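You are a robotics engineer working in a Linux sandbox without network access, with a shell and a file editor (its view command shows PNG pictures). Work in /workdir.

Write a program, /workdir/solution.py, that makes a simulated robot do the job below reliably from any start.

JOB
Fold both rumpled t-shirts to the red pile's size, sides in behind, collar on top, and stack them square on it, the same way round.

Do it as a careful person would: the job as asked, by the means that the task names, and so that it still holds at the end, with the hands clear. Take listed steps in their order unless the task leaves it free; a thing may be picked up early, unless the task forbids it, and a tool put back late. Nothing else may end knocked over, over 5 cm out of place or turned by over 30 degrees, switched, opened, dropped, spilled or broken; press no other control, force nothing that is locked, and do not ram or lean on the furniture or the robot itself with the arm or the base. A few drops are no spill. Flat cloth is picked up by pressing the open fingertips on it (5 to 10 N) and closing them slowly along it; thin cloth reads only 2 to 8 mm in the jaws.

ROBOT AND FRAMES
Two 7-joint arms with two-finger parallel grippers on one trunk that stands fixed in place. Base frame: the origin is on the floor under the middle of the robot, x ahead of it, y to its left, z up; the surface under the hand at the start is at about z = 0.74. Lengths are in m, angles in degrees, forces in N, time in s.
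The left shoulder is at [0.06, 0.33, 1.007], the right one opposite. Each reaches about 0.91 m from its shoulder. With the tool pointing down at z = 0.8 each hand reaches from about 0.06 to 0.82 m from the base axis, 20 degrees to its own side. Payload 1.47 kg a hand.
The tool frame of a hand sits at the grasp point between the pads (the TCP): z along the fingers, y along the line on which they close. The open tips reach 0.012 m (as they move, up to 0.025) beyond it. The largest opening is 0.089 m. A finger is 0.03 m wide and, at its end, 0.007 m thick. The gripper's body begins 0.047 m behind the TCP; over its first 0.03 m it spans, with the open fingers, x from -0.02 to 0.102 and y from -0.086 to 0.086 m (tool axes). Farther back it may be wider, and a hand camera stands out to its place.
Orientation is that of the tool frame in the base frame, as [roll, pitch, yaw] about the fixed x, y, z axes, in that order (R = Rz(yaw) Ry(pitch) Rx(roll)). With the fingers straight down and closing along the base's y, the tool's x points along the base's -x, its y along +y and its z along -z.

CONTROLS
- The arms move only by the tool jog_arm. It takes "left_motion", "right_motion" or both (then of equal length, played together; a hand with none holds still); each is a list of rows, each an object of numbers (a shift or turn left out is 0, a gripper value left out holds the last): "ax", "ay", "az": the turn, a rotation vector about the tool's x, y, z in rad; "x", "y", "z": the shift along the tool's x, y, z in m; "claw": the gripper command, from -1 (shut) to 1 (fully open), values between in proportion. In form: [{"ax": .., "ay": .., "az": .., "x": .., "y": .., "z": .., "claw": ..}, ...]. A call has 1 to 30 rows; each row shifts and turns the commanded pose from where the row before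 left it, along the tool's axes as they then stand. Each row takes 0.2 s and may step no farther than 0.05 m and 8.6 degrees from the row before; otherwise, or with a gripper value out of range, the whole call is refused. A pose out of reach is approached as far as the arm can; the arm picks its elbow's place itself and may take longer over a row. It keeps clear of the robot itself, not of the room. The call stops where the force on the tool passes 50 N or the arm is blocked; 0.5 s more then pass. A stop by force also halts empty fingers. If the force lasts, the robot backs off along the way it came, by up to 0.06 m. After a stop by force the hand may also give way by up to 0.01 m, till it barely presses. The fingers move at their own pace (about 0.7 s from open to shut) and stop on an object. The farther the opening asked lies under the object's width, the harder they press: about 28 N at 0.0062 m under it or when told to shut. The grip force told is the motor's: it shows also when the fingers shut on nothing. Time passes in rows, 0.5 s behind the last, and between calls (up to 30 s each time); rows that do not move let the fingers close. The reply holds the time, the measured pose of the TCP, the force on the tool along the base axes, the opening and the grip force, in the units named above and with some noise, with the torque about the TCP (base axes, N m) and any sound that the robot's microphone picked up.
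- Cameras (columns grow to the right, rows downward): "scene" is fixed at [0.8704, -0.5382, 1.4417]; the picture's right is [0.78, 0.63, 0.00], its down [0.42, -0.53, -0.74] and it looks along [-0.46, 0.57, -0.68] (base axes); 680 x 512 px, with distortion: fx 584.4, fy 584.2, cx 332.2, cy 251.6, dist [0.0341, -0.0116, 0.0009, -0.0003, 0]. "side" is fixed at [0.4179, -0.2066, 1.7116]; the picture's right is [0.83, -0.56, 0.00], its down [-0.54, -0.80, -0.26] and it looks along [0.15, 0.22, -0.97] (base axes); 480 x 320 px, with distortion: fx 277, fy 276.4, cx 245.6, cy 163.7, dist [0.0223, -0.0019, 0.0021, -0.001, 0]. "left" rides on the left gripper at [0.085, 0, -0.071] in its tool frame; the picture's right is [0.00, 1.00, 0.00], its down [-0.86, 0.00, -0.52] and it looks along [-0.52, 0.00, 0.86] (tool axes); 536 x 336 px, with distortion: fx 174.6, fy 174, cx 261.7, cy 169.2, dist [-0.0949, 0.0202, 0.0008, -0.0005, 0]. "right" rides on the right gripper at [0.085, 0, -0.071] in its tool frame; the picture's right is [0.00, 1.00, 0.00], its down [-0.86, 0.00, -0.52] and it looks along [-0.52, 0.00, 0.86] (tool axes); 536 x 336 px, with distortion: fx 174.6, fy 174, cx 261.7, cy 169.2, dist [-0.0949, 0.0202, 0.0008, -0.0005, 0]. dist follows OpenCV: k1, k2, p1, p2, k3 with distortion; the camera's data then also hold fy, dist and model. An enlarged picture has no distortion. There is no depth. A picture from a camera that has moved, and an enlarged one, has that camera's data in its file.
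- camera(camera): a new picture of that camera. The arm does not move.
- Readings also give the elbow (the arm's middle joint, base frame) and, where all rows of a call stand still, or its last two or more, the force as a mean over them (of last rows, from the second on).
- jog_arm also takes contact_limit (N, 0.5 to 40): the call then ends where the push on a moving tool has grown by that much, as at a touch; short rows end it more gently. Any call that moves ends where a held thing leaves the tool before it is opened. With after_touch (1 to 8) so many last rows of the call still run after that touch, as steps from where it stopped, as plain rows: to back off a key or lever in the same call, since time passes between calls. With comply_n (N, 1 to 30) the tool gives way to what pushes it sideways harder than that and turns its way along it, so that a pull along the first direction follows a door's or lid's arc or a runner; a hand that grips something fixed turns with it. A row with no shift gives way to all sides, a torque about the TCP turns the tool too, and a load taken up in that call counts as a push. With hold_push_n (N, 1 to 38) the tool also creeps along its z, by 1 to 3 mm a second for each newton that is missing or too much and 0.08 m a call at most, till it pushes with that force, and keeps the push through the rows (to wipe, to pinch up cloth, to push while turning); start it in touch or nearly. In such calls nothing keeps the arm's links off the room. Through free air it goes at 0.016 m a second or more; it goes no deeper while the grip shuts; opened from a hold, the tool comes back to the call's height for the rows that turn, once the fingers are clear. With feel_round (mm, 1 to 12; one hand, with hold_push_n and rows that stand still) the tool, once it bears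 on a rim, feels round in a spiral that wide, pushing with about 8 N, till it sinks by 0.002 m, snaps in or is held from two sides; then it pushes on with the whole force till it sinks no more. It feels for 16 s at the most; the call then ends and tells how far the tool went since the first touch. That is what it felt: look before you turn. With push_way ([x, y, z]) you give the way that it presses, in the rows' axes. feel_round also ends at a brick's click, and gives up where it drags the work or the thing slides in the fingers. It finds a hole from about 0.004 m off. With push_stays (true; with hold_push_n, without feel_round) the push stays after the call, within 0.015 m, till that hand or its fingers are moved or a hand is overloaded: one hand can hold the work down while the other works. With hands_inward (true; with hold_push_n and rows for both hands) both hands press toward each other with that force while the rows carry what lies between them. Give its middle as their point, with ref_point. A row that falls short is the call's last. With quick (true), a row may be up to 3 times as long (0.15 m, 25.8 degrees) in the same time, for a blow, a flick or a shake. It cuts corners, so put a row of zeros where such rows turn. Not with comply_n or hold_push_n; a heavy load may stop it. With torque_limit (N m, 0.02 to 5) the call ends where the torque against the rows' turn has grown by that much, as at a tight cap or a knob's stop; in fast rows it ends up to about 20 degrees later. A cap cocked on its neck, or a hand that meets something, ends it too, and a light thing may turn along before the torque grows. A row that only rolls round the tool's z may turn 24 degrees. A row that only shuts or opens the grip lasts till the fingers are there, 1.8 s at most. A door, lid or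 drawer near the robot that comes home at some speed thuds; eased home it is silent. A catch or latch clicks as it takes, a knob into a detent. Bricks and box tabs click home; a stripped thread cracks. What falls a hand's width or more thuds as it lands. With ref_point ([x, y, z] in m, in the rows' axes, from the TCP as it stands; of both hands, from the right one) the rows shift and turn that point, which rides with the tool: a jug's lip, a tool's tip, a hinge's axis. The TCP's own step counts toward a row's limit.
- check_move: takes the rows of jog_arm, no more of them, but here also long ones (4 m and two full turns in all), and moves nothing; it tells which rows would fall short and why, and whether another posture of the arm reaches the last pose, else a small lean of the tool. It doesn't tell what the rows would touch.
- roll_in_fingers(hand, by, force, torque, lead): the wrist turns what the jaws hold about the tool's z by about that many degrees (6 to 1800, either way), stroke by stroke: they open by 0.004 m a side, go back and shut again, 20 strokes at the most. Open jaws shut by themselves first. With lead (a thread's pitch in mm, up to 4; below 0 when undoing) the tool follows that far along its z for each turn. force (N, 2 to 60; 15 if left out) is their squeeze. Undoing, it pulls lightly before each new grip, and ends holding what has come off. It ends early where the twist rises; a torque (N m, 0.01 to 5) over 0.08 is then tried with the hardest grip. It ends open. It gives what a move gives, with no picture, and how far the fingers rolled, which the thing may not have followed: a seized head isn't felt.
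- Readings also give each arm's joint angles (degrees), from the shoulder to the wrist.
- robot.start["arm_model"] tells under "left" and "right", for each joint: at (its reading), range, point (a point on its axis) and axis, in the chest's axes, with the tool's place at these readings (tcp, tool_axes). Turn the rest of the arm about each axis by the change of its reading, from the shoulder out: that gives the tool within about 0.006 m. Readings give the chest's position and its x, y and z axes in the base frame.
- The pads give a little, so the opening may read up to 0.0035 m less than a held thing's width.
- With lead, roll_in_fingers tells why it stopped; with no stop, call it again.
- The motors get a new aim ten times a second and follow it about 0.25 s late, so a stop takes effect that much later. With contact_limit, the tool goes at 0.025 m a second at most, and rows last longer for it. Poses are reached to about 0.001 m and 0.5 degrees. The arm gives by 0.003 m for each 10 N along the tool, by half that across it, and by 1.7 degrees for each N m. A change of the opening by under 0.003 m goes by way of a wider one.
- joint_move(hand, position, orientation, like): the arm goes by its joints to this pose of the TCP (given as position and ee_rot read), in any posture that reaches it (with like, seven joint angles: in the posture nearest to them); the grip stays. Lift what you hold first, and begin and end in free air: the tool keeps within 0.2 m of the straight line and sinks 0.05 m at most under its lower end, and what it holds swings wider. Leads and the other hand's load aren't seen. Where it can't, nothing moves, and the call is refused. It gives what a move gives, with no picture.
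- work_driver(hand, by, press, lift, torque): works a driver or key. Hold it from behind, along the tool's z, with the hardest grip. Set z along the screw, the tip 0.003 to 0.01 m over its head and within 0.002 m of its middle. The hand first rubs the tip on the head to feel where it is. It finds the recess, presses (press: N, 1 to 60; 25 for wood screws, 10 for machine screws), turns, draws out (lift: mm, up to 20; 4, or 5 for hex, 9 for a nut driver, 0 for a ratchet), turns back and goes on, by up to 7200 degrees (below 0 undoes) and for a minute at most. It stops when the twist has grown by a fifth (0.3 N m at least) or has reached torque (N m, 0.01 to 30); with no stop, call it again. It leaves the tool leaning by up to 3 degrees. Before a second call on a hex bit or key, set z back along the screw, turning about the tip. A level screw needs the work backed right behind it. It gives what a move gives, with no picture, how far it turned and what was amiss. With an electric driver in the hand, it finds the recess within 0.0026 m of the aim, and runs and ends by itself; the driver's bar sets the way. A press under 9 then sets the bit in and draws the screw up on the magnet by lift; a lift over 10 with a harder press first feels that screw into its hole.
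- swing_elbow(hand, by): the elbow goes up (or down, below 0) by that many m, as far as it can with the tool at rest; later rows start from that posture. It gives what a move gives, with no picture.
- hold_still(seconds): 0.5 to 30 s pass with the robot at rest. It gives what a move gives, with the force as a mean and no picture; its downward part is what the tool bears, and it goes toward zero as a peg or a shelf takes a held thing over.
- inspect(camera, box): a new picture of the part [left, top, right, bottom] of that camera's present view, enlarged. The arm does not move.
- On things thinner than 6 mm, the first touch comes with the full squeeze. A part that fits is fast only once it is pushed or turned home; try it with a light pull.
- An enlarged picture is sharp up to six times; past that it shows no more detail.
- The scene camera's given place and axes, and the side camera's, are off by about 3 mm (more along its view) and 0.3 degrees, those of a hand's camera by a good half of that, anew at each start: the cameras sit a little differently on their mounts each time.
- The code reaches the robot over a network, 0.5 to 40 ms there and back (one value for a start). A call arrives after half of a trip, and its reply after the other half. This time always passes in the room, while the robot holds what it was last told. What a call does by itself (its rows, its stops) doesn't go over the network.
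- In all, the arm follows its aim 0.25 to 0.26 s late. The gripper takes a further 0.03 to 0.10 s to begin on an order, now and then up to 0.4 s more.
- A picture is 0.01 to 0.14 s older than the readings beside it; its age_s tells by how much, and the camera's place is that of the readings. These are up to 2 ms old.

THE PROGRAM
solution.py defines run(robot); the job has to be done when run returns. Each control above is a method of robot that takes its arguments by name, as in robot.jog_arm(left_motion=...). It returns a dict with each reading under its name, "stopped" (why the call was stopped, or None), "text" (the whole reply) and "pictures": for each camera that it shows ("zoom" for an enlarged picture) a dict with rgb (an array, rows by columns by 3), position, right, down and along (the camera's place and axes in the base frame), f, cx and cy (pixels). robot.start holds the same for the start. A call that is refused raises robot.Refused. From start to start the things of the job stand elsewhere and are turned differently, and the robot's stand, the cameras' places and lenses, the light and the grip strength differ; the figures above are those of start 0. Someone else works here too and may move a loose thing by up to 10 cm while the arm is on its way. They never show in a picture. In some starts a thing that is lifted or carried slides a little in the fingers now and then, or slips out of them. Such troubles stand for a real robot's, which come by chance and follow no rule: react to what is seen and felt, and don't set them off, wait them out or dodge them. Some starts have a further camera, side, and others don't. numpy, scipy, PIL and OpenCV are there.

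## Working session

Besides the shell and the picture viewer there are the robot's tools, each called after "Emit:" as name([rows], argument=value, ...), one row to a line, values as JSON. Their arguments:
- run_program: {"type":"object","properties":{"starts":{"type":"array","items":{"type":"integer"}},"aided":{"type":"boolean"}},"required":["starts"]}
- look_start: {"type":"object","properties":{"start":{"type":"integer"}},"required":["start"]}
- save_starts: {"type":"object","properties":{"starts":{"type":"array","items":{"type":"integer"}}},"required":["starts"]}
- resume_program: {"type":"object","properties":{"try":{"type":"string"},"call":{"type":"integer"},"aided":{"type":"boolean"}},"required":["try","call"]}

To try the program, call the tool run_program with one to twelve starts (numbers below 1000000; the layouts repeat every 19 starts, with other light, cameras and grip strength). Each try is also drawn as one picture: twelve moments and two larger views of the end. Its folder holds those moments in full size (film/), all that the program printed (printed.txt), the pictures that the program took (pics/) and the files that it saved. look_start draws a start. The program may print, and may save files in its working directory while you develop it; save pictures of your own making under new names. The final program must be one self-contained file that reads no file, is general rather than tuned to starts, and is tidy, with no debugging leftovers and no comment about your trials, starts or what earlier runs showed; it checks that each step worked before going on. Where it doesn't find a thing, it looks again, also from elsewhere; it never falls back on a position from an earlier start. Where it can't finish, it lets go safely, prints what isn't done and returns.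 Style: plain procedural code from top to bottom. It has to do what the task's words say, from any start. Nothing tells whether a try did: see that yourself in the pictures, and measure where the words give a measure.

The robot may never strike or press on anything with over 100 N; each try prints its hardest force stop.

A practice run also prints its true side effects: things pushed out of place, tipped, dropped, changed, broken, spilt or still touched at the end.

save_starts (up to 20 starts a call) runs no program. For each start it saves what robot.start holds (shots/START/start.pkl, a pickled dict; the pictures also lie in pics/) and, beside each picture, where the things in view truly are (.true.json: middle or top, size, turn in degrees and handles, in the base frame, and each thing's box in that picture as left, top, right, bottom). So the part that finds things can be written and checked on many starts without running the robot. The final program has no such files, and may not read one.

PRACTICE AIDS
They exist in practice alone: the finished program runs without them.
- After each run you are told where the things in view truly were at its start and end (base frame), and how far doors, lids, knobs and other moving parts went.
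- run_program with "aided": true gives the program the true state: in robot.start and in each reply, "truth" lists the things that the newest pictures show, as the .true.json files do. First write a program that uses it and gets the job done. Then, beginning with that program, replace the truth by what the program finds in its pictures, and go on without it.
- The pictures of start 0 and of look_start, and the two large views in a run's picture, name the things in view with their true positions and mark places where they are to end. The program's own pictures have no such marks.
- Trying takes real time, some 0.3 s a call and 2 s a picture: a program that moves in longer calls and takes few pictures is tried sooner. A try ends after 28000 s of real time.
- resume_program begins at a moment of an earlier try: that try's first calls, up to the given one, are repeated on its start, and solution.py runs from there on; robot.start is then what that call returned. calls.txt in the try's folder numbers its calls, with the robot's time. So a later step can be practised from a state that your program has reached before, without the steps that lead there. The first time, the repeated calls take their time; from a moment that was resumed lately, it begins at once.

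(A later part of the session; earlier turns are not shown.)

```bash
cd /workdir && cat -n src/main.py | sed -n 400,730p
```

```text
   400	
   401	def find(robot, kinds, height, expected):
   402	    """An enlarged top view of a thing and its outline; looks from elsewhere if it is not where it is expected."""
   403	    for centre in (expected, (0.6, -0.2), (0.5, 0.25), (0.5, -0.5), (0.4, -0.2)):
   404	        hand, picture = look(robot, centre)
   405	        ring = outline(top_view(picture, height), kinds, expected)
   406	        if ring is not None and np.linalg.norm((middle(ring) - centre) * [1, 0.5]) > 0.05:
   407	            hand, picture = look(robot, middle(ring))
   408	            ring = outline(top_view(picture, height), kinds, middle(ring))
   409	        if ring is None:
   410	            continue
   411	        u, v, _ = project(picture, np.c_[ring, np.full(len(ring), TABLE + height)])
   412	        box = np.clip([u.min() - 22, v.min() - 22, u.max() + 22, v.max() + 22], 0, picture['rgb'].shape[1::-1] * 2)
   413	        view = top_view(command(robot, 'inspect', camera=hand, box=box.astype(int).tolist())['pictures']['zoom'], height)
   414	        ring = outline(view, kinds, middle(ring))
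   415	        if ring is not None:
   416	            return view, ring
   417	    raise Setback('the %s thing is nowhere to be seen' % kinds[-1])
   418	
   419	
   420	def drift(robot, hand, view, point):
   421	    """How far the place under a hovering hand has shifted since an earlier view of it."""
   422	    now = top_view(take_picture(robot, hand), view['height'])
   423	    patch, seen = (sample(now[key], point, unit(0), unit(90), (-0.07, 0.07), (-0.07, 0.07)) for key in ('light', 'seen'))
   424	    field = sample(view['light'], point, unit(0), unit(90), (-0.1, 0.1), (-0.1, 0.1))
   425	    match = np.nan_to_num(cv2.matchTemplate(field, patch, cv2.TM_CCOEFF_NORMED, mask=(seen > 0.99).astype('f4')))
   426	    shifts = 0.03 - RES * np.indices(match.shape).reshape(2, -1).T
   427	    best = np.argmax(match.ravel() - np.linalg.norm(shifts, axis=1))
   428	    print('   drift', hand, np.round(point, 3), np.round(shifts[best], 4), 'match %.2f' % match.flat[best])  #D
   429	    if match.flat[best] < 0.7 or abs(shifts[best]).max() > 0.026:
   430	        raise Setback('the thing has moved')
   431	    return shifts[best]
   432	
   433	
   434	def take_hold(robot, view, spots, opening):
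   435	    """Brings the hands over their spots, makes sure that the cloth is still there, and pinches it."""
   436	    watcher = 'right' if 'right' in spots else 'left'
   437	    for hand in sorted(spots, key=lambda hand: hand != watcher):
   438	        fly(robot, hand, shifted(spots[hand], height=0.13 if hand == watcher else 0.1))
   439	    shift = drift(robot, watcher, view, spots[watcher][:2])
   440	    pinch(robot, {hand: shifted(spot, *shift) for hand, spot in spots.items()}, opening)
   441	
   442	
   443	def work_area(robot, pile):
   444	    """Where a shirt can be laid out between table edge, basket and pile: the x of its near side and the y of its hem."""
   445	    basket = find(robot, ('yellow', 'basket'), BASKET_RIM, SHIRTS['yellow'])[1]
   446	    edge = table_edge(look(robot, (0.55, -0.2))[1])
   447	    hem = min(max(0.03, pile['ring'][:, 1].max() + SHIRT_LENGTH + 0.055), basket[:, 1].min() - 0.03)
   448	    print('   area: edge %.3f hem %.3f basket %.3f' % (edge, hem, basket[:, 1].min()))  #D
   449	    return {'edge': edge, 'near': max(edge + 0.035, 0.41), 'hem': hem, 'basket': cv2.convexHull(basket.astype('f4'))}
   450	
   451	
   452	# ---------------------------------------------------------------- folding
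   453	
   454	def hang_up(robot, view, hem, shoulder, floor, area):
   455	    """Lifts the shirt by hem (left hand) and shoulder (right hand) and pulls it taut, collar to the right."""
   456	    swing = wrap(-90 - heading(shoulder - hem))
   457	    yaw = (heading(shoulder - hem) + 130) % 180 - 130 if abs(swing) < 45 else (heading(shoulder - hem) + 90) % 180 - 90
   458	    points = {'left': hem, 'right': shoulder}
   459	    spots = {hand: pinch_spot(hand, points[hand], floor, yaw) for hand in HANDS}
   460	    if abs(swing) < 45:
   461	        take_hold(robot, view, spots, 0.045)
   462	    else:
   463	        # The nearer hand goes first and steps aside, since the other arm has to pass over it.
   464	        first, second = sorted(HANDS, key=lambda hand: points[hand][0])
   465	        x, y = points[first]
   466	        fly(robot, second, [x + 0.25, y + 0.15, 0.32, 0, 0, 0] if second == 'left' else [0.38, y - 0.28, 0.29, 0, 0, 0])
   467	        take_hold(robot, view, {first: spots[first]}, 0.045)
   468	        aside = points[second] + 0.95 * turned(points[first] - points[second], 30 * np.sign(swing))
   469	        move(robot, {first: shifted(spots[first], height=0.08)},
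   470	             {first: [*aside, 0.1, yaw + 30 * np.sign(swing), 0, 15 * np.sign(swing)]})
   471	        take_hold(robot, view, {second: spots[second]}, 0.045)
   472	
   473	    left, right = spot_of('left'), spot_of('right')
   474	    centre, line, span = (left + right)[:2] / 2, heading(right - left), min(np.linalg.norm((right - left)[:3]), 0.33)
   475	    goal = np.array([area['near'] + 0.29, area['hem'] - 0.018 - 0.165])
   476	    yaw += swing
   477	    legs = []
   478	    for part, height in ((0.15, 0.18), (0.5, 0.34), (1, 0.4)):
   479	        half = unit(line + part * wrap(-90 - line)) * (span + part * (0.33 - span)) / 2
   480	        legs.append({hand: [*centre + part * (goal - centre) + side * half, height,
   481	                            *spot[3:] + part * ([yaw, 12, 0] - spot[3:])]
   482	                     for hand, spot, side in (('left', left, -1), ('right', right, 1))})
   483	    move(robot, *legs, step=0.048)
   484	    move(robot, {'right': shifted(spot_of('right'), y=-0.075)}, step=0.004, contact_limit=1.2)
   485	    print('   span %.3f' % np.linalg.norm((spot_of('left') - spot_of('right'))[:3]), readings['left_width'], readings['right_width'])  #D
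   486	    dev_shot(robot)  #D
   487	    return yaw
   488	
   489	
   490	def lay_out(robot, yaw, area):
   491	    """Lays the hanging shirt down toward the robot, so that the held side ends as its near edge."""
   492	    left_y = area['hem'] - 0.018
   493	    right_y = left_y - np.linalg.norm((spot_of('left') - spot_of('right'))[:3]) + 0.004
   494	
   495	    def both(left_x, right_x, height, lean=20, **more):
   496	        return dict(left=[area['near'] + left_x, left_y, height, yaw, 25, 0],
   497	                    right=[area['near'] + right_x, right_y + right_x / 80, height, yaw, lean, 0], **more)
   498	    move(robot, both(0.32, 0.37, 0.36, 25), both(0.3, 0.31, 0.28, 25), both(0.1, 0.1, 0.08), both(0.035, 0.035, 0.018),
   499	         both(0.015, 0.015, 0.012), both(0.011, 0.011, 0.013, opening=0.025, rows=2), both(-0.015, -0.015, 0.04, 15),
   500	         {'left': [0.45, left_y + 0.06, 0.2, yaw * 0.7, 0, 0], 'right': [0.48, right_y, 0.2, yaw * 0.7, 0, 0], 'opening': OPEN})
   501	
   502	
   503	def spread_face_down(robot, name, area):
   504	    """Hangs and lays the shirt until it lies flat and face down with its near side folded in."""
   505	    expected, laid = SHIRTS[name], False
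   506	    for _ in range(7):
   507	        try:
   508	            view, ring = find(robot, (name,), 0.006, expected)
   509	            expected = middle(ring)
   510	            if laid:
   511	                parts = laid_parts(view, ring)
   512	                if parts['neat'] and not parts['face_up']:
   513	                    return view, parts
   514	                dev_stop(robot, name, 'bad', parts)  #D
   515	                flat, hem_x, shoulder_x = parts['flat'], parts['hem_corner'][0] - 0.057, parts['far_tip'][0] + 0.037
   516	                hem, shoulder = turned([[hem_x, y_range(flat, hem_x)[1] - 0.014],
   517	                                        [shoulder_x, y_range(flat, shoulder_x)[0] + 0.02]], parts['turn'])
   518	            else:
   519	                hem, shoulder = rumpled_holds(view, ring)
   520	            in_basket = cv2.pointPolygonTest(area['basket'], expected.tolist(), False) > 0
   521	            print('  hang', name, np.round(hem, 3), np.round(shoulder, 3), in_basket)  #D
   522	            yaw = hang_up(robot, view, hem, shoulder, BASKET_FLOOR * in_basket, area)
   523	            lay_out(robot, yaw, area)
   524	            expected, laid = (area['near'] + 0.15, area['hem'] - SHIRT_LENGTH / 2), True
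   525	        except Setback as setback:
   526	            print('Spreading the %s shirt: %s.' % (name, setback))
   527	            let_go(robot)
   528	    raise Setback('it would not lie flat')
   529	
   530	
   531	def fold_far_side(robot, view, parts):
   532	    """Folds the far side in by cuff and hem corner, so that the collar ends in the middle."""
   533	    turn = parts['turn']
   534	    fold = parts['near'] + np.clip(2 * (parts['collar'][0] - parts['near']) - 0.008, 0.168, 0.182)
   535	    points = {'left': parts['hem_corner'] + [-0.003, -0.018], 'right': parts['cuff'] + [-0.007, 0.01]}
   536	    take_hold(robot, view, {hand: pinch_spot(hand, turned(points[hand], turn), 0, turn - 90) for hand in HANDS}, 0.03)
   537	    radius = {hand: points[hand][0] - fold - 0.013 for hand in HANDS}
   538	
   539	    def both(out, up, lean, back=0.0, lift=0.005, **more):
   540	        return dict({hand: [*turned([fold + out * radius[hand] - back, points[hand][1]], turn),
   541	                            up * radius[hand] + lift + (0.008 if hand == 'right' else 0), turn - 90, lean, 0]
   542	                     for hand in HANDS}, **more)
   543	    move(robot, both(0.6, 0.68, 0), both(-0.3, 0.77, 25), both(-1, 0, 25, lift=0.014),
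   544	         both(-1, 0, 25, 0.004, 0.015, opening=0.025, rows=2), both(-1, 0, 20, 0.03, 0.045), both(-1, 0, 0, 0, 0.18, opening=OPEN))
   545	
   546	
   547	def fold_in_half(robot, view, ring):
   548	    """Folds the collar end over onto the hem by its two corners."""
   549	    turn, flat = squared(ring)
   550	    near, far = x_range(flat, flat[:, 1].min() + 0.06)
   551	    starts = {'left': np.array([near + 0.018, y_range(flat, near + 0.022)[0] + 0.008]),
   552	              'right': np.array([far - 0.018, y_range(flat, far - 0.022)[0] + 0.008])}
   553	    near, far = x_range(flat, flat[:, 1].max() - 0.045)
   554	    hem = min(y_range(flat, near + 0.02)[1], y_range(flat, far - 0.02)[1]) - 0.012
   555	    ends = {'left': np.array([near + 0.018, hem]), 'right': np.array([far - 0.018, hem])}
   556	    take_hold(robot, view, {'left': pinch_spot('left', turned(starts['left'], turn), 0, turn - 45, 32),
   557	                            'right': pinch_spot('right', turned(starts['right'], turn), 0, turn)}, 0.04)
   558	
   559	    def both(part, height, left_yaw, on=0.0, **more):
   560	        left, right = (turned(starts[hand] + part * (ends[hand] - starts[hand]) + [0, on], turn) for hand in HANDS)
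   561	        return dict(left=[*left, height, turn + left_yaw, 19, -25], right=[*right, height, turn, 0, -25 * min(1, 1.5 * part)], **more)
   562	    move(robot, both(0.17, 0.12, -30), both(0.5, 0.17, 0), both(0.83, 0.11, 14), both(1, 0.022, 17),
   563	         both(1, 0.023, 17, 0.004, opening=0.025, rows=2), both(1, 0.065, 17, 0.03),
   564	         {'left': [0.42, hem + 0.13, 0.2, 0, 0, 0], 'right': [0.58, hem - 0.1, 0.2, 0, 0, 0], 'opening': OPEN})
   565	
   566	
   567	def measure(robot, name, expected, height):
   568	    """A view of a shirt that is being folded, its outline, and its width and length."""
   569	    view, ring = find(robot, (name,), height, expected)
   570	    flat = squared(ring)[1]
   571	    print('   size', name, np.round(np.ptp(flat, axis=0), 3), 'fill %.2f' % (cv2.contourArea(flat.astype('f4')) / np.prod(np.ptp(flat, axis=0))))  #D
   572	    return (view, ring, *np.ptp(flat, axis=0))
   573	
   574	
   575	def fold_shirt(robot, name, area):
   576	    """Folds a shirt where it lies and returns its outline."""
   577	    view, parts = spread_face_down(robot, name, area)
   578	    dev_stop(robot, name, 'spread', parts)  #D
   579	    centre = (area['near'] + 0.1, area['hem'] - SHIRT_LENGTH / 2)
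   580	    for _ in range(4):
   581	        try:
   582	            fold_far_side(robot, view, parts)
   583	        except Setback as setback:
   584	            print('Folding the side of the %s shirt: %s.' % (name, setback))
   585	            let_go(robot)
   586	        view, ring, width, length = measure(robot, name, centre, 0.008)
   587	        if width < 0.225:
   588	            break
   589	        parts = laid_parts(view, ring)
   590	    else:
   591	        raise Setback('its second side would not fold in')
   592	    for _ in range(4):
   593	        try:
   594	            fold_in_half(robot, view, ring)
   595	        except Setback as setback:
   596	            print('Folding the %s shirt in half: %s.' % (name, setback))
   597	            let_go(robot)
   598	        view, ring, width, length = measure(robot, name, (centre[0], centre[1] + 0.1), 0.012)
   599	        if length < 0.28:
   600	            return ring
   601	    raise Setback('it would not fold in half')
   602	
   603	
   604	# ---------------------------------------------------------------- stacking
   605	
   606	def first_sight_of_pile(robot):
   607	    view, ring = find(robot, ('red',), PILE_HEIGHT, (0.5, -0.55))
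   608	    turn = (cv2.minAreaRect(ring.astype('f4'))[2] + 45) % 90 - 45
   609	    flat = turned(ring, -turn)
   610	    return {'kinds': ('red',), 'height': PILE_HEIGHT, 'view': view, 'ring': ring, 'turn': turn,
   611	            'size': np.ptp(flat, axis=0), 'middle': turned((flat.min(0) + flat.max(0)) / 2, turn)}
   612	
   613	
   614	def follow_pile(robot, pile, expected):
   615	    """Brings the pile's place and turn up to date by its outline, with whatever lies on it."""
   616	    view, ring = find(robot, pile['kinds'], pile['height'], expected)
   617	    turn = turn_between(pile['ring'], ring)
   618	    pile.update(view=view, ring=ring, turn=pile['turn'] + turn,
   619	                middle=middle(ring) + turned(pile['middle'] - middle(pile['ring']), turn))
   620	    print('   pile', np.round(pile['middle'], 3), '%.1f' % pile['turn'], 'expected', np.round(expected, 3))  #D
   621	
   622	
   623	def push_pile(robot, pile, goal, goal_turn):
   624	    """One push with the open fingertips, low on the side of the pile that faces away from the goal."""
   625	    side = round(wrap(heading(goal - pile['middle']) - pile['turn']) / 90)
   626	    normal = unit(pile['turn'] + 90 * side)
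   627	    way = unit(heading(normal) + np.clip(wrap(heading(goal - pile['middle']) - heading(normal)), -32, 32))
   628	    behind = way * (pile['size'][1 if side % 2 else 0] / 2 + 0.012) / (way @ normal)
   629	    touch, end = pile['middle'] - behind, pile['middle'] + way * ((goal - pile['middle']) @ normal) / (way @ normal) - behind
   630	    yaw = 90 * (side % 2)
   631	    lean = normal * (10 if side in (0, 1) else 20)
   632	
   633	    def spot(point, height, turn):
   634	        return [*point, height, yaw + turn, *lean]
   635	    start = touch - 0.04 * normal
   636	    fly(robot, 'right', spot(start, 0.22, pile['turn']))
   637	    drift(robot, 'right', pile['view'], touch)
   638	    move(robot, {'right': spot(start, 0.085, pile['turn'])})
   639	    if move(robot, {'right': spot(start, -0.003, pile['turn'])}, contact_limit=4):
   640	        raise Setback('something is in the way beside the pile')
   641	    pile.setdefault('home', (pile['middle'], pile['turn']))
   642	    move(robot, {'right': spot(touch, -0.003, pile['turn'])}, {'right': spot(end, -0.003, goal_turn)}, step=0.02)
   643	    move(robot, {'right': spot(end - 0.035 * normal, 0, goal_turn)}, {'right': spot(end - 0.035 * normal, 0.16, goal_turn)})
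   644	
   645	
   646	def slide_pile(robot, pile, goal, goal_turn):
   647	    for _ in range(5):
   648	        if np.linalg.norm(pile['middle'] - goal) < 0.02:
   649	            return
   650	        try:
   651	            push_pile(robot, pile, goal, goal_turn)
   652	            expected = goal
   653	        except Setback as setback:
   654	            print('Sliding the pile: %s.' % setback)
   655	            let_go(robot)
   656	            expected = pile['middle']
   657	        follow_pile(robot, pile, expected)
   658	    if np.linalg.norm(pile['middle'] - goal) > 0.035:
   659	        raise Setback('the pile would not slide into place')
   660	
   661	
   662	def lay_on_pile(robot, view, ring, pile):
   663	    """Lifts the folded shirt by the corners of its fold and lays it on the pile, collar away from the robot."""
   664	    turn, flat = squared(ring)
   665	    near, far = x_range(flat, flat[:, 1].min() + 0.04)
   666	    left = np.array([near + 0.018, y_range(flat, near + 0.022)[0] + 0.01])
   667	    right = np.array([far - 0.018, y_range(flat, far - 0.022)[0] + 0.01])
   668	    length, half = flat[:, 1].max() - (left[1] + right[1]) / 2, np.linalg.norm(right - left) / 2
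   669	    take_hold(robot, view, {'left': pinch_spot('left', turned(left, turn), 0.001, turn, 24),
   670	                            'right': pinch_spot('right', turned(right, turn), 0.001, turn)}, 0.05)
   671	
   672	    def both(point, height, yaw, left_lean, right_lean, **more):
   673	        return dict(left=[*point - half * unit(yaw), height, yaw, *left_lean],
   674	                    right=[*point + half * unit(yaw), height, yaw, *right_lean], **more)
   675	    held = turned((left + right) / 2, turn)
   676	    away, yaw, top = unit(pile['turn']), pile['turn'] - 90, pile['height']
   677	    fold = pile['middle'] - away * (length - 0.01) / 2
   678	    move(robot, both(held + [0, 0.03], 0.1, turn, (20, -20), (0, 0)),
   679	         both(held + [0.02, 0.1], 0.2, -25, (12, -25), (0, 5)),
   680	         both(held + [0.04, 0.1], top + length + 0.02, -60, (5, -22), (5, 5)),
   681	         both(fold + away * (length + 0.005), top + length + 0.015, yaw, (10, -20), (15, 5)))
   682	    dev_shot(robot)  #D
   683	    move(robot, both(fold + away * length * 0.97, top + length - 0.035, yaw, (20, -20), (20, 5)),
   684	         both(fold + away * length * 0.4, top + length * 0.48, yaw, (22, -20), (22, 5)),
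   685	         both(fold + away * 0.008, top + 0.015, yaw, (22, -20), (20, 5)),
   686	         both(fold + away * 0.004, top + 0.016, yaw, (22, -20), (20, 5), opening=0.035, rows=2),
   687	         both(fold - away * 0.025, top + 0.055, yaw, (22, -20), (15, 5)),
   688	         {'left': [0.42, fold[1] + 0.3, 0.25, -60, 0, 0], 'right': [0.48, fold[1] - 0.09, 0.25, -60, 0, 0], 'opening': OPEN})
   689	
   690	
   691	def stack_shirt(robot, name, ring, pile, area):
   692	    follow_pile(robot, pile, pile['middle'])
   693	    try:
   694	        slide_pile(robot, pile, np.array([max(0.49, area['edge'] + 0.12), ring[:, 1].min() - 0.165]), 0)
   695	        view, ring = find(robot, (name,), 0.012, middle(ring))
   696	        lay_on_pile(robot, view, ring, pile)
   697	        pile.update(kinds=pile['kinds'] + (name,), height=pile['height'] + LAYER)
   698	        pile['view'], pile['ring'] = find(robot, pile['kinds'], pile['height'], pile['middle'])
   699	        flat = turned(outline(pile['view'], (name,), pile['middle']) - pile['middle'], -pile['turn'])
   700	        print('   stacked', name, np.round(flat.min(0), 3), np.round(flat.max(0), 3), 'middle', np.round(middle(flat), 3))  #D
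   701	    except Setback:
   702	        let_go(robot)
   703	        raise
   704	    finally:
   705	        if 'home' in pile:
   706	            slide_pile(robot, pile, *pile['home'])
   707	            del pile['home']
   708	
   709	
   710	def run(robot):
   711	    readings.update(robot.start)
   712	    to_do = list(SHIRTS)
   713	    try:
   714	        fly(robot, 'right', PARKED['right'])
   715	        fly(robot, 'left', PARKED['left'])
   716	        pile = first_sight_of_pile(robot)
   717	        for name in SHIRTS:
   718	            area = work_area(robot, pile)
   719	            ring = fold_shirt(robot, name, area)
   720	            stack_shirt(robot, name, ring, pile, area)
   721	            to_do.remove(name)
   722	        fly(robot, 'right', PARKED['right'])
   723	    except (Setback, robot.Refused) as setback:
   724	        let_go(robot)
   725	        print('Not done: folding and stacking the %s shirt (%s).' % (' and the '.join(to_do), setback))
```

```bash
cd /workdir && cat dev/build.sh src/dev.py dev/e_half.py tmp/mock.py; ls dev tmp runs
```

```text
#!/bin/bash
# dev/build.sh [final]  ; extra dev code on stdin when called with "-"
cd /workdir
if [ "$1" = final ]; then grep -v '#D$' src/main.py | sed 's/except robot.Refused as why:/except robot.Refused:/' > solution.py
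else cat src/main.py src/dev.py > solution.py; [ "$1" = - ] && cat >> solution.py; fi
python3 -c "import solution"; date


import time
T0 = time.time()
def dev_log(name, arguments, r):
    n = max([len(v) for k, v in arguments.items() if k.endswith('_motion')], default=0)
    s = '%s %s t=%.1f real=%.0f' % (name, n or arguments.get('hand', arguments.get('camera')), r.get('t', -1), time.time() - T0)
    if name in ('jog_arm', 'joint_move'):
        for h in HANDS:
            s += '\n    %s %s F=%s w=%.4f q=%s' % (h[0], np.round(spot_of(h), 3).tolist(), r[h + '_contact_force'], r[h + '_width'], np.round(r[h + '_joint angles']).astype(int).tolist())
        for l in r['text'].split('\n'):
            if l and not l.startswith(('t:', 'left_', 'right_', 'chest')) and 'joints allow' not in l and 'stops so far' not in l:
                s += '\n    ! ' + l
                if 'contact_limit' not in arguments: print('   !', l[:200])
    with open('log.txt', 'a') as f:
        print(s, file=f)

def dev_shot(robot):
    robot.camera(camera='scene')

def dev_stop(robot, name, stage, parts):
    pass

def run(robot):
    readings.update(robot.start)
    view = top_view(robot.start['pictures']['zoom'], 0.008)
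    ring = outline(view, ('cream', 'yellow'), (0.5, -0.2))
    turn, flat = squared(ring)
    near, far = x_range(flat, flat[:, 1].min() + 0.06)
    starts = {'left': np.array([near + 0.018, y_range(flat, near + 0.022)[0] + 0.008]),
              'right': np.array([far - 0.018, y_range(flat, far - 0.022)[0] + 0.008])}
    near, far = x_range(flat, flat[:, 1].max() - 0.045)
    hem = min(y_range(flat, near + 0.02)[1], y_range(flat, far - 0.02)[1]) - 0.012
    ends = {'left': np.array([near + 0.018, hem]), 'right': np.array([far - 0.018, hem])}
    take_hold(robot, view, {'left': pinch_spot('left', turned(starts['left'], turn), 0, turn - 45, 32),
                            'right': pinch_spot('right', turned(starts['right'], turn), 0, turn)}, 0.04)
    def both(part, height, left_yaw, on=0.0, **more):
        left, right = (turned(starts[hand] + part * (ends[hand] - starts[hand]) + [COMP, on], turn) for hand in HANDS)
        return dict(left=[*left, height, turn + left_yaw, 20 - 12 * part, -25 + 5 * part], right=[*right, height, turn, 0, -25 * min(1, 1.5 * part)], **more)
    move(robot, both(0.1, H * 0.7, -35), both(0.3, H, -15), both(0.7, H, YAW), both(0.9, H * 0.6, YAW), both(1, 0.022, YAW),
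         both(1, 0.023, YAW, 0.004, opening=0.025, rows=2), both(1, 0.065, YAW, 0.03),
         {'left': [0.44, hem + 0.13, 0.2, 0, 0, 0], 'right': [0.6, hem - 0.1, 0.2, 0, 0, 0], 'opening': OPEN})
    measure(robot, 'cream', (0.5, -0.1), 0.012)
import sys,glob,os,time; sys.path.insert(0,'/workdir/tmp'); sys.path.insert(0,'/workdir')
os.makedirs('/workdir/tmp/mock',exist_ok=True); os.chdir('/workdir/tmp/mock')
from geo import load
import solution as S, numpy as np, cv2
from scipy.spatial.transform import Rotation as Rot
def cut(f,kinds,h,near):
    v=S.top_view(load(f),h); ring=S.outline(v,kinds,near); m=np.zeros(S.GX.shape,'u1')
    cv2.fillPoly(m,[np.round((ring-[S.GX[0,0],S.GY[0,0]])/S.RES)[:,::-1].astype('i4')],1)
    return dict(rgb=v['rgb'],m=m,h=h,d=np.zeros(2),ring=ring)
Z=lambda r,k:sorted(glob.glob(r+'/pics/*zoom.png'))[k]
FL=os.environ.get('FLAT','/workdir/runs/014_start213')
def seg(p,q,a,b):
    t=np.linspace(0,1,9)[:,None]; return np.linalg.norm((p+t*(q-p))[:,None]-(a+t*(b-a))[None],axis=2).min()
class Robot:
    class Refused(Exception): pass
    def __init__(s,r):
        s.P={h:[np.array([0.43,y,1.03]),S.tool_pose([0,0,0,180,0,0])[1]] for h,y in (('left',.19),('right',-.13))}
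        s.w={'left':.089,'right':.089}; s.t=0; s.edge=S.table_edge(load(r+'/pics/004_right.png'))
        s.L={'basket':cut(r+'/pics/005_left.png',('basket','yellow'),0.05,(0.5,0.3)),'red':cut(Z(r,2),('red',),0.042,(0.5,-0.55)),'cream':cut(Z(r,0),('cream',),0.006,(0.5,-0.2)),'yellow':cut(Z(r,1),('yellow',),0.006,(0.5,0.3))}
        s.L['basket']['rgb']=np.zeros_like(s.L['basket']['rgb'])+[50,70,120]
        s.start=s.reply(); s.close=9; s.maxlean=0; s.tag=''; s.rep={}
    def reply(s,**k):
        d=dict(t=s.t,stopped=None,text='',**k)
        for h,(p,R) in s.P.items():
            d.update({h+'_position':p.tolist(),h+'_ee_rot':Rot.from_matrix(R).as_euler('xyz',degrees=True).tolist(),h+'_width':max(s.w[h],0.004),h+'_contact_force':[0,0,9],h+'_joint angles':[0]*7})
        return d
    def check(s):
        caps={}
        for h,(p,R) in s.P.items():
            d=p-S.SHOULDER[h]-0.247*R[:,2]; al=d@R[:,2]; sl=0.648-np.hypot(al,np.linalg.norm(d-al*R[:,2])-0.075)
            if sl<0.002: print('  REACH',s.tag,h,p.round(3),round(sl,3))
            z=R[:,2];x=R[:,0];y=R[:,1]
            caps[h]=[(p+0.02*z,p-0.05*z,0.025),(p-0.06*z-0.05*y,p-0.06*z+0.05*y,0.025),(p-0.1*z,p-0.27*z,0.055),(p-0.07*z,p-0.07*z+0.085*x,0.025)]
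            W=p-0.247*z; sh=S.SHOULDER[h]; o=W-sh; o=o-(o@z)*z; W2=W-0.075*o/np.linalg.norm(o); D=W2-sh; n=np.linalg.norm(D); u=D/n; v=np.array([0,0,1.])-u[2]*u; v/=np.linalg.norm(v)
            a=(0.09-0.1225+n*n)/(2*n); E=sh+a*u+np.sqrt(max(0.09-a*a,0))*v; caps[h]+=[(sh,E,0.055),(E,W2,0.05)]
            lean=np.degrees(np.arccos(min(1,-z[2]))); r=s.rep.setdefault(s.tag,[9,0]); r[1]=max(r[1],lean)
        c,i,j=min((seg(a,b,c,d)-r1-r2,i,j) for i,(a,b,r1) in enumerate(caps['left']) for j,(c,d,r2) in enumerate(caps['right'])); r[0]=min(r[0],c)
        if c<0.015: print('  CLOSE',s.tag,round(c,3),i,j,s.P['left'][0].round(2),s.P['right'][0].round(2))
    def jog_arm(s,left_motion=None,right_motion=None,contact_limit=None):
        M={h:m for h,m in (('left',left_motion),('right',right_motion)) if m}
        n=len(list(M.values())[0]); assert 1<=n<=30 and all(len(m)==n for m in M.values())
        stop=None
        for i in range(n):
            for h,m in M.items():
                r=m[i]; d=np.array([r['x'],r['y'],r['z']]); w=np.array([r['ax'],r['ay'],r['az']]); assert np.linalg.norm(d)<=0.05 and np.linalg.norm(w)<=0.15
                s.P[h]=[s.P[h][0]+s.P[h][1]@d,s.P[h][1]@Rot.from_rotvec(w).as_matrix()]
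                if 'claw' in r: assert -1<=r['claw']<=1; s.w[h]=(r['claw']+1)/2*0.089
            s.check(); s.t+=0.2
            if contact_limit and contact_limit<2 and np.linalg.norm(s.P['left'][0]-s.P['right'][0])>0.375: stop='touch'; break
        s.t+=0.5; r=s.reply(); r['stopped']=stop; return r
    def joint_move(s,hand,position,orientation,like):
        s.P[hand]=[np.array(position),Rot.from_euler('xyz',orientation,degrees=True).as_matrix()]; s.check(); s.t+=2
        if abs(like[6])>165: print('  J7',s.tag,hand,like[6])
        return s.reply()
    def render(s,h,f,cx,cy):
        p,R=s.P[h]; c=dict(position=p+R@[0.085,0,-0.071],right=R@[0,1.,0],down=R@[-0.857,0,-0.515],along=R@[-0.515,0,0.857],f=f,cx=cx,cy=cy)
        u,v=np.meshgrid(np.arange(536),np.arange(336)); D=((u-cx)/f)[...,None]*c['right']+((v-cy)/f)[...,None]*c['down']+c['along']
        def hit(z): return (c['position']+D*((0.74+z-c['position'][2])/np.minimum(D[...,2],-1e-3))[...,None])[...,:2]
        im=np.where((hit(0)[...,0]>s.edge)[...,None],np.array([105,105,100.]),25.)
        for l in s.L.values():
            g=((hit(l['h'])-l['d']-[S.GX[0,0],S.GY[0,0]])/S.RES).astype('f4')
            m=cv2.remap(l['m'],g[...,1],g[...,0],cv2.INTER_NEAREST)>0; im[m]=cv2.remap(l['rgb'].astype('f4'),g[...,1],g[...,0],cv2.INTER_LINEAR)[m]
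        c['rgb']=im.astype('u1'); return c
    def camera(s,camera):
        return s.reply(pictures={camera:s.render(camera,174.,262.,169.)} if camera in s.P else {})
    def inspect(s,camera,box):
        k=min(536/(box[2]-box[0]),336/(box[3]-box[1])); mx,my=(box[0]+box[2])/2,(box[1]+box[3])/2
        return s.reply(pictures={'zoom':s.render(camera,174*k,268+(262-mx)*k,168+(169-my)*k)})
def hook(name,after=None):
    f=O[name]
    def g(*a,**k):
        R.tag=name; r=f(*a,**k)
        if after: after(*a,**k)
        R.tag='-'; return r
    setattr(S,name,g)
O={n:getattr(S,n) for n in ['hang_up','lay_out','fold_far_side','fold_in_half','push_pile','lay_on_pile','work_area','laid_parts']}
C={}
def put(k,h,d=None,near=(0.5,-0.15)):
    n='yellow' if 'on' in C else 'cream'; l=cut(Z(FL,k),('cream',),h,near)
    if n=='yellow': l['rgb']=l['rgb']*[1,0.78,0.3]
    l['d']=np.array([C['area']['near']-0.41,C['area']['hem']]) if d is None else d-S.middle(l['ring']); R.L[n]=l; return n
def wa(*a): R.tag='area'; C['area']=O['work_area'](*a); return C['area']
def lp(*a): p=O['laid_parts'](*a); p['neat']=True; return p
def pushed(robot,pile,goal,turn):
    for n in ['red']+C.get('on',[]): R.L[n]['d']=R.L[n]['d']+goal-pile['middle']
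def laid(robot,view,ring,pile):
    n=put(3,0.05,pile['middle'],(0.5,-0.36)); C['on']=C.get('on',[])+[n]
S.work_area=wa; S.laid_parts=lp
hook('hang_up'); hook('lay_out',lambda *a:put(0,0.006)); hook('fold_far_side',lambda *a:put(1,0.008)); hook('fold_in_half',lambda *a:put(2,0.012)); hook('push_pile',pushed); hook('lay_on_pile',laid)
for st in sys.argv[1:]:
    C.clear(); R=Robot(glob.glob('/workdir/runs/01[12]_start'+st)[0]); print('=====',st); t=time.time(); S.run(R)
    print('sim',round(R.t),'cpu',round(time.time()-t),{k:(round(float(a),3),round(b)) for k,(a,b) in R.rep.items()})
dev:
build.sh
e_geo.py
e_half.py
e_push.py
e_push2.py
e_wait.py
lib.py
mk.sh

runs:
002_start1
003_start4
004_start4
005_start4
007_start23
007_start4
007_start61
008_start23
008_start4
008_start61
008_start80
010_start118
010_start137
010_start23
010_start4
010_start42
010_start61
010_start80
010_start99
011_start0
011_start1
011_start10
011_start11
011_start2
011_start3
011_start4
011_start5
011_start6
011_start7
011_start8
011_start9
012_start12
012_start13
012_start14
012_start15
012_start16
012_start17
012_start18
012_start19
012_start38
012_start57
014_start118
014_start137
014_start156
014_start175
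014_start194
014_start213
014_start23
014_start4
014_start42
014_start61
014_start80
014_start99
015_start20
015_start232
015_start28
015_start31
015_start32
015_start36
015_start37
015_start76
016_start4
017_start4
018_start232
019_start232
020_start232
021_start232
022_start232
023_start4
024_start4
025_start36

tmp:
a.png
all_left.png
all_right.png
all_scene.png
all_side.png
b.png
fin.py
fit.py
geo.py
grid.py
hover.pkl
kin.py
last.py
m1.txt
m2.txt
mock
mock.py
mont.py
pick.py
seq.py
show.py
t1.py
t2.py
t3.py
t4.py
t5.py
t6.py
tops.py
```

View /workdir/start0/pics/000_scene.png

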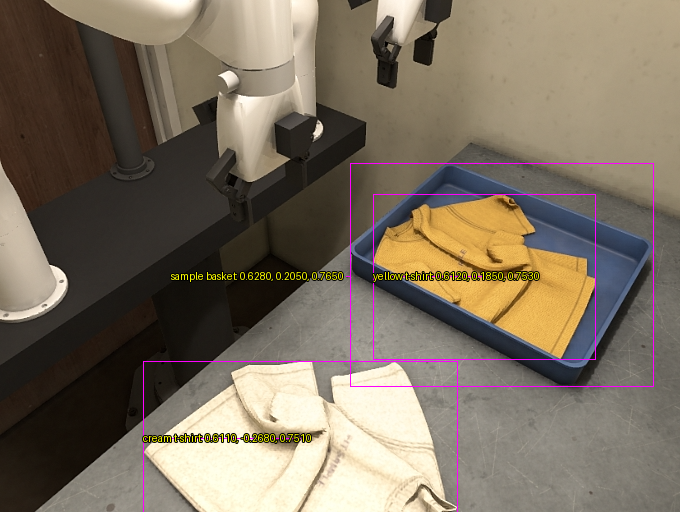

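```bash
cd /workdir && cat dev/e_push2.py dev/e_geo.py; cat tmp/t6.py; ls runs/015_start232; cat runs/015_start232/printed.txt | head -80
```

```text
def truth(r, tag):
    print(tag, [(t.get('name')[:10], t.get('centre'), t.get('yaw')) for t in r['truth'] if 'basket' not in t.get('name', '') and 'yellow' not in t['name']])

def run(robot):
    readings.update(robot.start)
    r = command(robot, 'camera', camera='right'); truth(r, 'start')
    c = [t['centre'] for t in r['truth'] if 'red' in t['name']][0]
    fly(robot, 'left', [0.66, 0.0, 0.12, -100, 0, -30])
    lean, h = 10, -0.0095
    s = lambda y, height: [c[0] - 0.01, y, height, 94, 0, -lean]
    y0 = c[1] + 0.095 + 0.05
    fly(robot, 'right', s(y0, 0.2))
    move(robot, {'right': s(y0, 0.02)}, {'right': s(y0, h)})
    for k in range(5):
        try:
            move(robot, {'right': s(y0 - 0.053 * (k + 1), h)}, step=0.02)
        except Setback as e:
            print(e)
        print('  ', np.round(spot_of('right'), 4).tolist(), readings['right_contact_force'], readings['right_joint angles'])
        truth(command(robot, 'inspect', camera='scene', box=[0, 60, 300, 290]), 'k')
    r = command(robot, 'camera', camera='right'); truth(r, 'end')

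def run(robot):
    import json
    readings.update(robot.start)
    fly(robot, 'left', [0.35, 0.35, 0.3, 0, 0, 0])
    c = robot.start['pictures']['scene']
    out = []
    P = np.array([0.5, -0.25, 0.92])
    a = P + [0, 0, 0.1] - np.array(c['position']); a /= np.linalg.norm(a)
    z = np.array([0, 0, -1.0]); z -= (z @ a) * a; z /= np.linalg.norm(z)
    for R in (np.c_[np.cross(a, z), a, z], np.c_[a, np.cross(z, a), z]):
        try:
            command(robot, 'joint_move', hand='right', position=P.tolist(), orientation=Rotation.from_matrix(R).as_euler('xyz', degrees=True).tolist())
        except robot.Refused as e:
            print(e); continue
        r = command(robot, 'camera', camera='scene')
        out.append([readings['right_position'], readings['right_ee_rot']])
    json.dump(out, open('poses.json', 'w'))
import pickle,sys,numpy as np,cv2
D=pickle.load(open('/workdir/tmp/hover.pkl','rb')); RES=0.0015
def crop(im,w,d=(0,0)):
    n=round(w/RES); c=140; return im[c-n+d[0]:c+n+d[0],c-n+d[1]:c+n+d[1]]
def feats(v,kinds):
    m=np.max([v[k] for k in kinds],0).astype('f4')
    m=cv2.morphologyEx(m,cv2.MORPH_CLOSE,np.ones((5,5)))
    L=v['light']; hp=L-cv2.GaussianBlur(L,(0,0),6)
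    return {'mask':m,'hp':hp,'light':L}
for r,k,a,b,s,m in D:
    kinds=['red','cream','yellow'] if k=='pile' else [max(('cream','yellow'),key=lambda q:crop(a[q],0.03).mean())]
    A,B=feats(a,kinds),feats(b,kinds); out=''
    for key in ('mask','hp'):
        seen=(crop(b['seen'],0.07)>0.99).astype('f4')
        M=np.nan_to_num(cv2.matchTemplate(crop(A[key],0.115),crop(B[key],0.07),cv2.TM_CCOEFF_NORMED,mask=seen)); n=M.shape[0]//2
        sh=(n-np.indices(M.shape).reshape(2,-1).T)*RES; best=np.argmax(M.ravel()-np.linalg.norm(sh,axis=1))
        out+=' | %s %6.1f %6.1f best %.2f zero %.2f'%(key,*sh[best]*1e3,M.flat[best],M[n,n])
    print(r,k,'[%s]'%' '.join('%.0f'%(1e3*float(x)) for x in s.split()),m,out)
calls.txt
film
film.png
log.txt
pics
printed.txt
solution.py
   area: edge 0.295 hem 0.030 basket 0.115
  hang cream [ 0.396 -0.281] [ 0.674 -0.365] False
   drift left [ 0.396 -0.281] [-0.0015 -0.0015] match 0.91
   drift right [ 0.674 -0.365] [-0.009  -0.0135] match 0.93
   span 0.384 0.0033 0.0048
   laid: turn -1.5 length 0.449 width 0.267 near 0.416 hem 0.058 tips [[0.074, 0.0], [0.183, 0.004]] cuff [0.371 0.134] print 0.0200 0.0028 neat False
  hang cream [0.616 0.024] [ 0.627 -0.363] False
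   drift right [ 0.627 -0.363] [ 0.    -0.003] match 0.98
   span 0.401 0.0037 0.004
   laid: turn -0.0 length 0.447 width 0.251 near 0.409 hem 0.028 tips [[0.034, 0.003], [0.142, 0.0]] cuff [0.327 0.109] print 0.0000 0.0000 neat True
   drift right [ 0.729 -0.3  ] [ 0.003 -0.003] match 0.95
   size cream [0.178 0.445] fill 0.93
   drift right [ 0.57  -0.403] [ 0.     -0.0015] match 0.88
   size cream [0.202 0.216] fill 0.89
   pile [ 0.516 -0.573] 0.9 expected [ 0.517 -0.572]
   drift right [ 0.528 -0.674] [-0.0015 -0.003 ] match 0.98
   pile [ 0.494 -0.339] 3.9 expected [ 0.49 -0.35]
   drift right [ 0.565 -0.175] [-0.0015  0.    ] match 0.85
   stacked cream [-0.11  -0.108] [0.116 0.107] middle [0.001 0.002]
   drift right [ 0.484 -0.238] [ 0.003  -0.0045] match 0.84
   ! stops so far: 1, the hardest at 50 N
   ! stopped in row 14 (right hand): the force on the tool passed its limit at 50 N (the readings are from after the stop); the commanded pose is now the measured one
Sliding the pile: stopped in row 14 (right hand): the force on the tool passed its limit at 50 N (the readings are from after the stop); the commanded pose is now the measured one.
   ! stops so far: 1, the hardest at 50 N
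   ! stops so far: 1, the hardest at 50 N
   ! stops so far: 1, the hardest at 50 N
   ! stops so far: 1, the hardest at 50 N
   ! stops so far: 1, the hardest at 50 N
   ! stops so far: 1, the hardest at 50 N
   pile [ 0.516 -0.549] -2.1 expected [ 0.494 -0.339]
   ! stops so far: 1, the hardest at 50 N
   drift right [ 0.514 -0.448] [ 0.0135 -0.0015] match 0.87
   ! stops so far: 1, the hardest at 50 N
   ! stops so far: 1, the hardest at 50 N
   ! stops so far: 1, the hardest at 50 N
   ! stops so far: 1, the hardest at 50 N
   pile [ 0.516 -0.584] -2.1 expected [ 0.516 -0.573]
   ! stops so far: 1, the hardest at 50 N
   ! stops so far: 1, the hardest at 50 N
   ! stops so far: 1, the hardest at 50 N
   ! stops so far: 1, the hardest at 50 N
   area: edge 0.295 hem 0.030 basket 0.115
   ! stops so far: 1, the hardest at 50 N
   ! stops so far: 1, the hardest at 50 N
  hang yellow [0.696 0.205] [0.387 0.176] True
   ! stops so far: 1, the hardest at 50 N
   ! stops so far: 1, the hardest at 50 N
   drift right [0.387 0.176] [0.0045 0.0015] match 0.94
   ! stops so far: 1, the hardest at 50 N
   ! stops so far: 1, the hardest at 50 N
   ! stops so far: 1, the hardest at 50 N
   ! stops so far: 1, the hardest at 50 N
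   ! stops so far: 1, the hardest at 50 N
   drift left [0.696 0.205] [ 0.0015 -0.0045] match 0.90
   ! stops so far: 1, the hardest at 50 N
   ! stops so far: 1, the hardest at 50 N
   ! stops so far: 1, the hardest at 50 N
   span 0.397 0.0039 0.0039
   ! stops so far: 1, the hardest at 50 N
   ! stops so far: 1, the hardest at 50 N
   ! stops so far: 1, the hardest at 50 N
   laid: turn -0.4 length 0.452 width 0.264 near 0.412 hem 0.035 tips [[0.028, 0.009], [0.131, 0.0]] cuff [0.328 0.104] print 0.0000 0.0000 neat True
   ! stops so far: 1, the hardest at 50 N
   ! stops so far: 1, the hardest at 50 N
   drift right [ 0.731 -0.309] [ 0.0015 -0.0015] match 0.93
   ! stops so far: 1, the hardest at 50 N
   ! stops so far: 1, the hardest at 50 N
   ! stops so far: 1, the hardest at 50 N
   ! stops so far: 1, the hardest at 50 N
   ! stops so far: 1, the hardest at 50 N
   ! stops so far: 1, the hardest at 50 N
   size yellow [0.18  0.447] fill 0.89
   ! stops so far: 1, the hardest at 50 N
   ! stops so far: 1, the hardest at 50 N
   drift right [ 0.568 -0.401] [-0.0015 -0.0015] match 0.84
   ! stops so far: 1, the hardest at 50 N
   ! stops so far: 1, the hardest at 50 N
   ! stops so far: 1, the hardest at 50 N
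   ! stops so far: 1, the hardest at 50 N
   ! stops so far: 1, the hardest at 50 N
```

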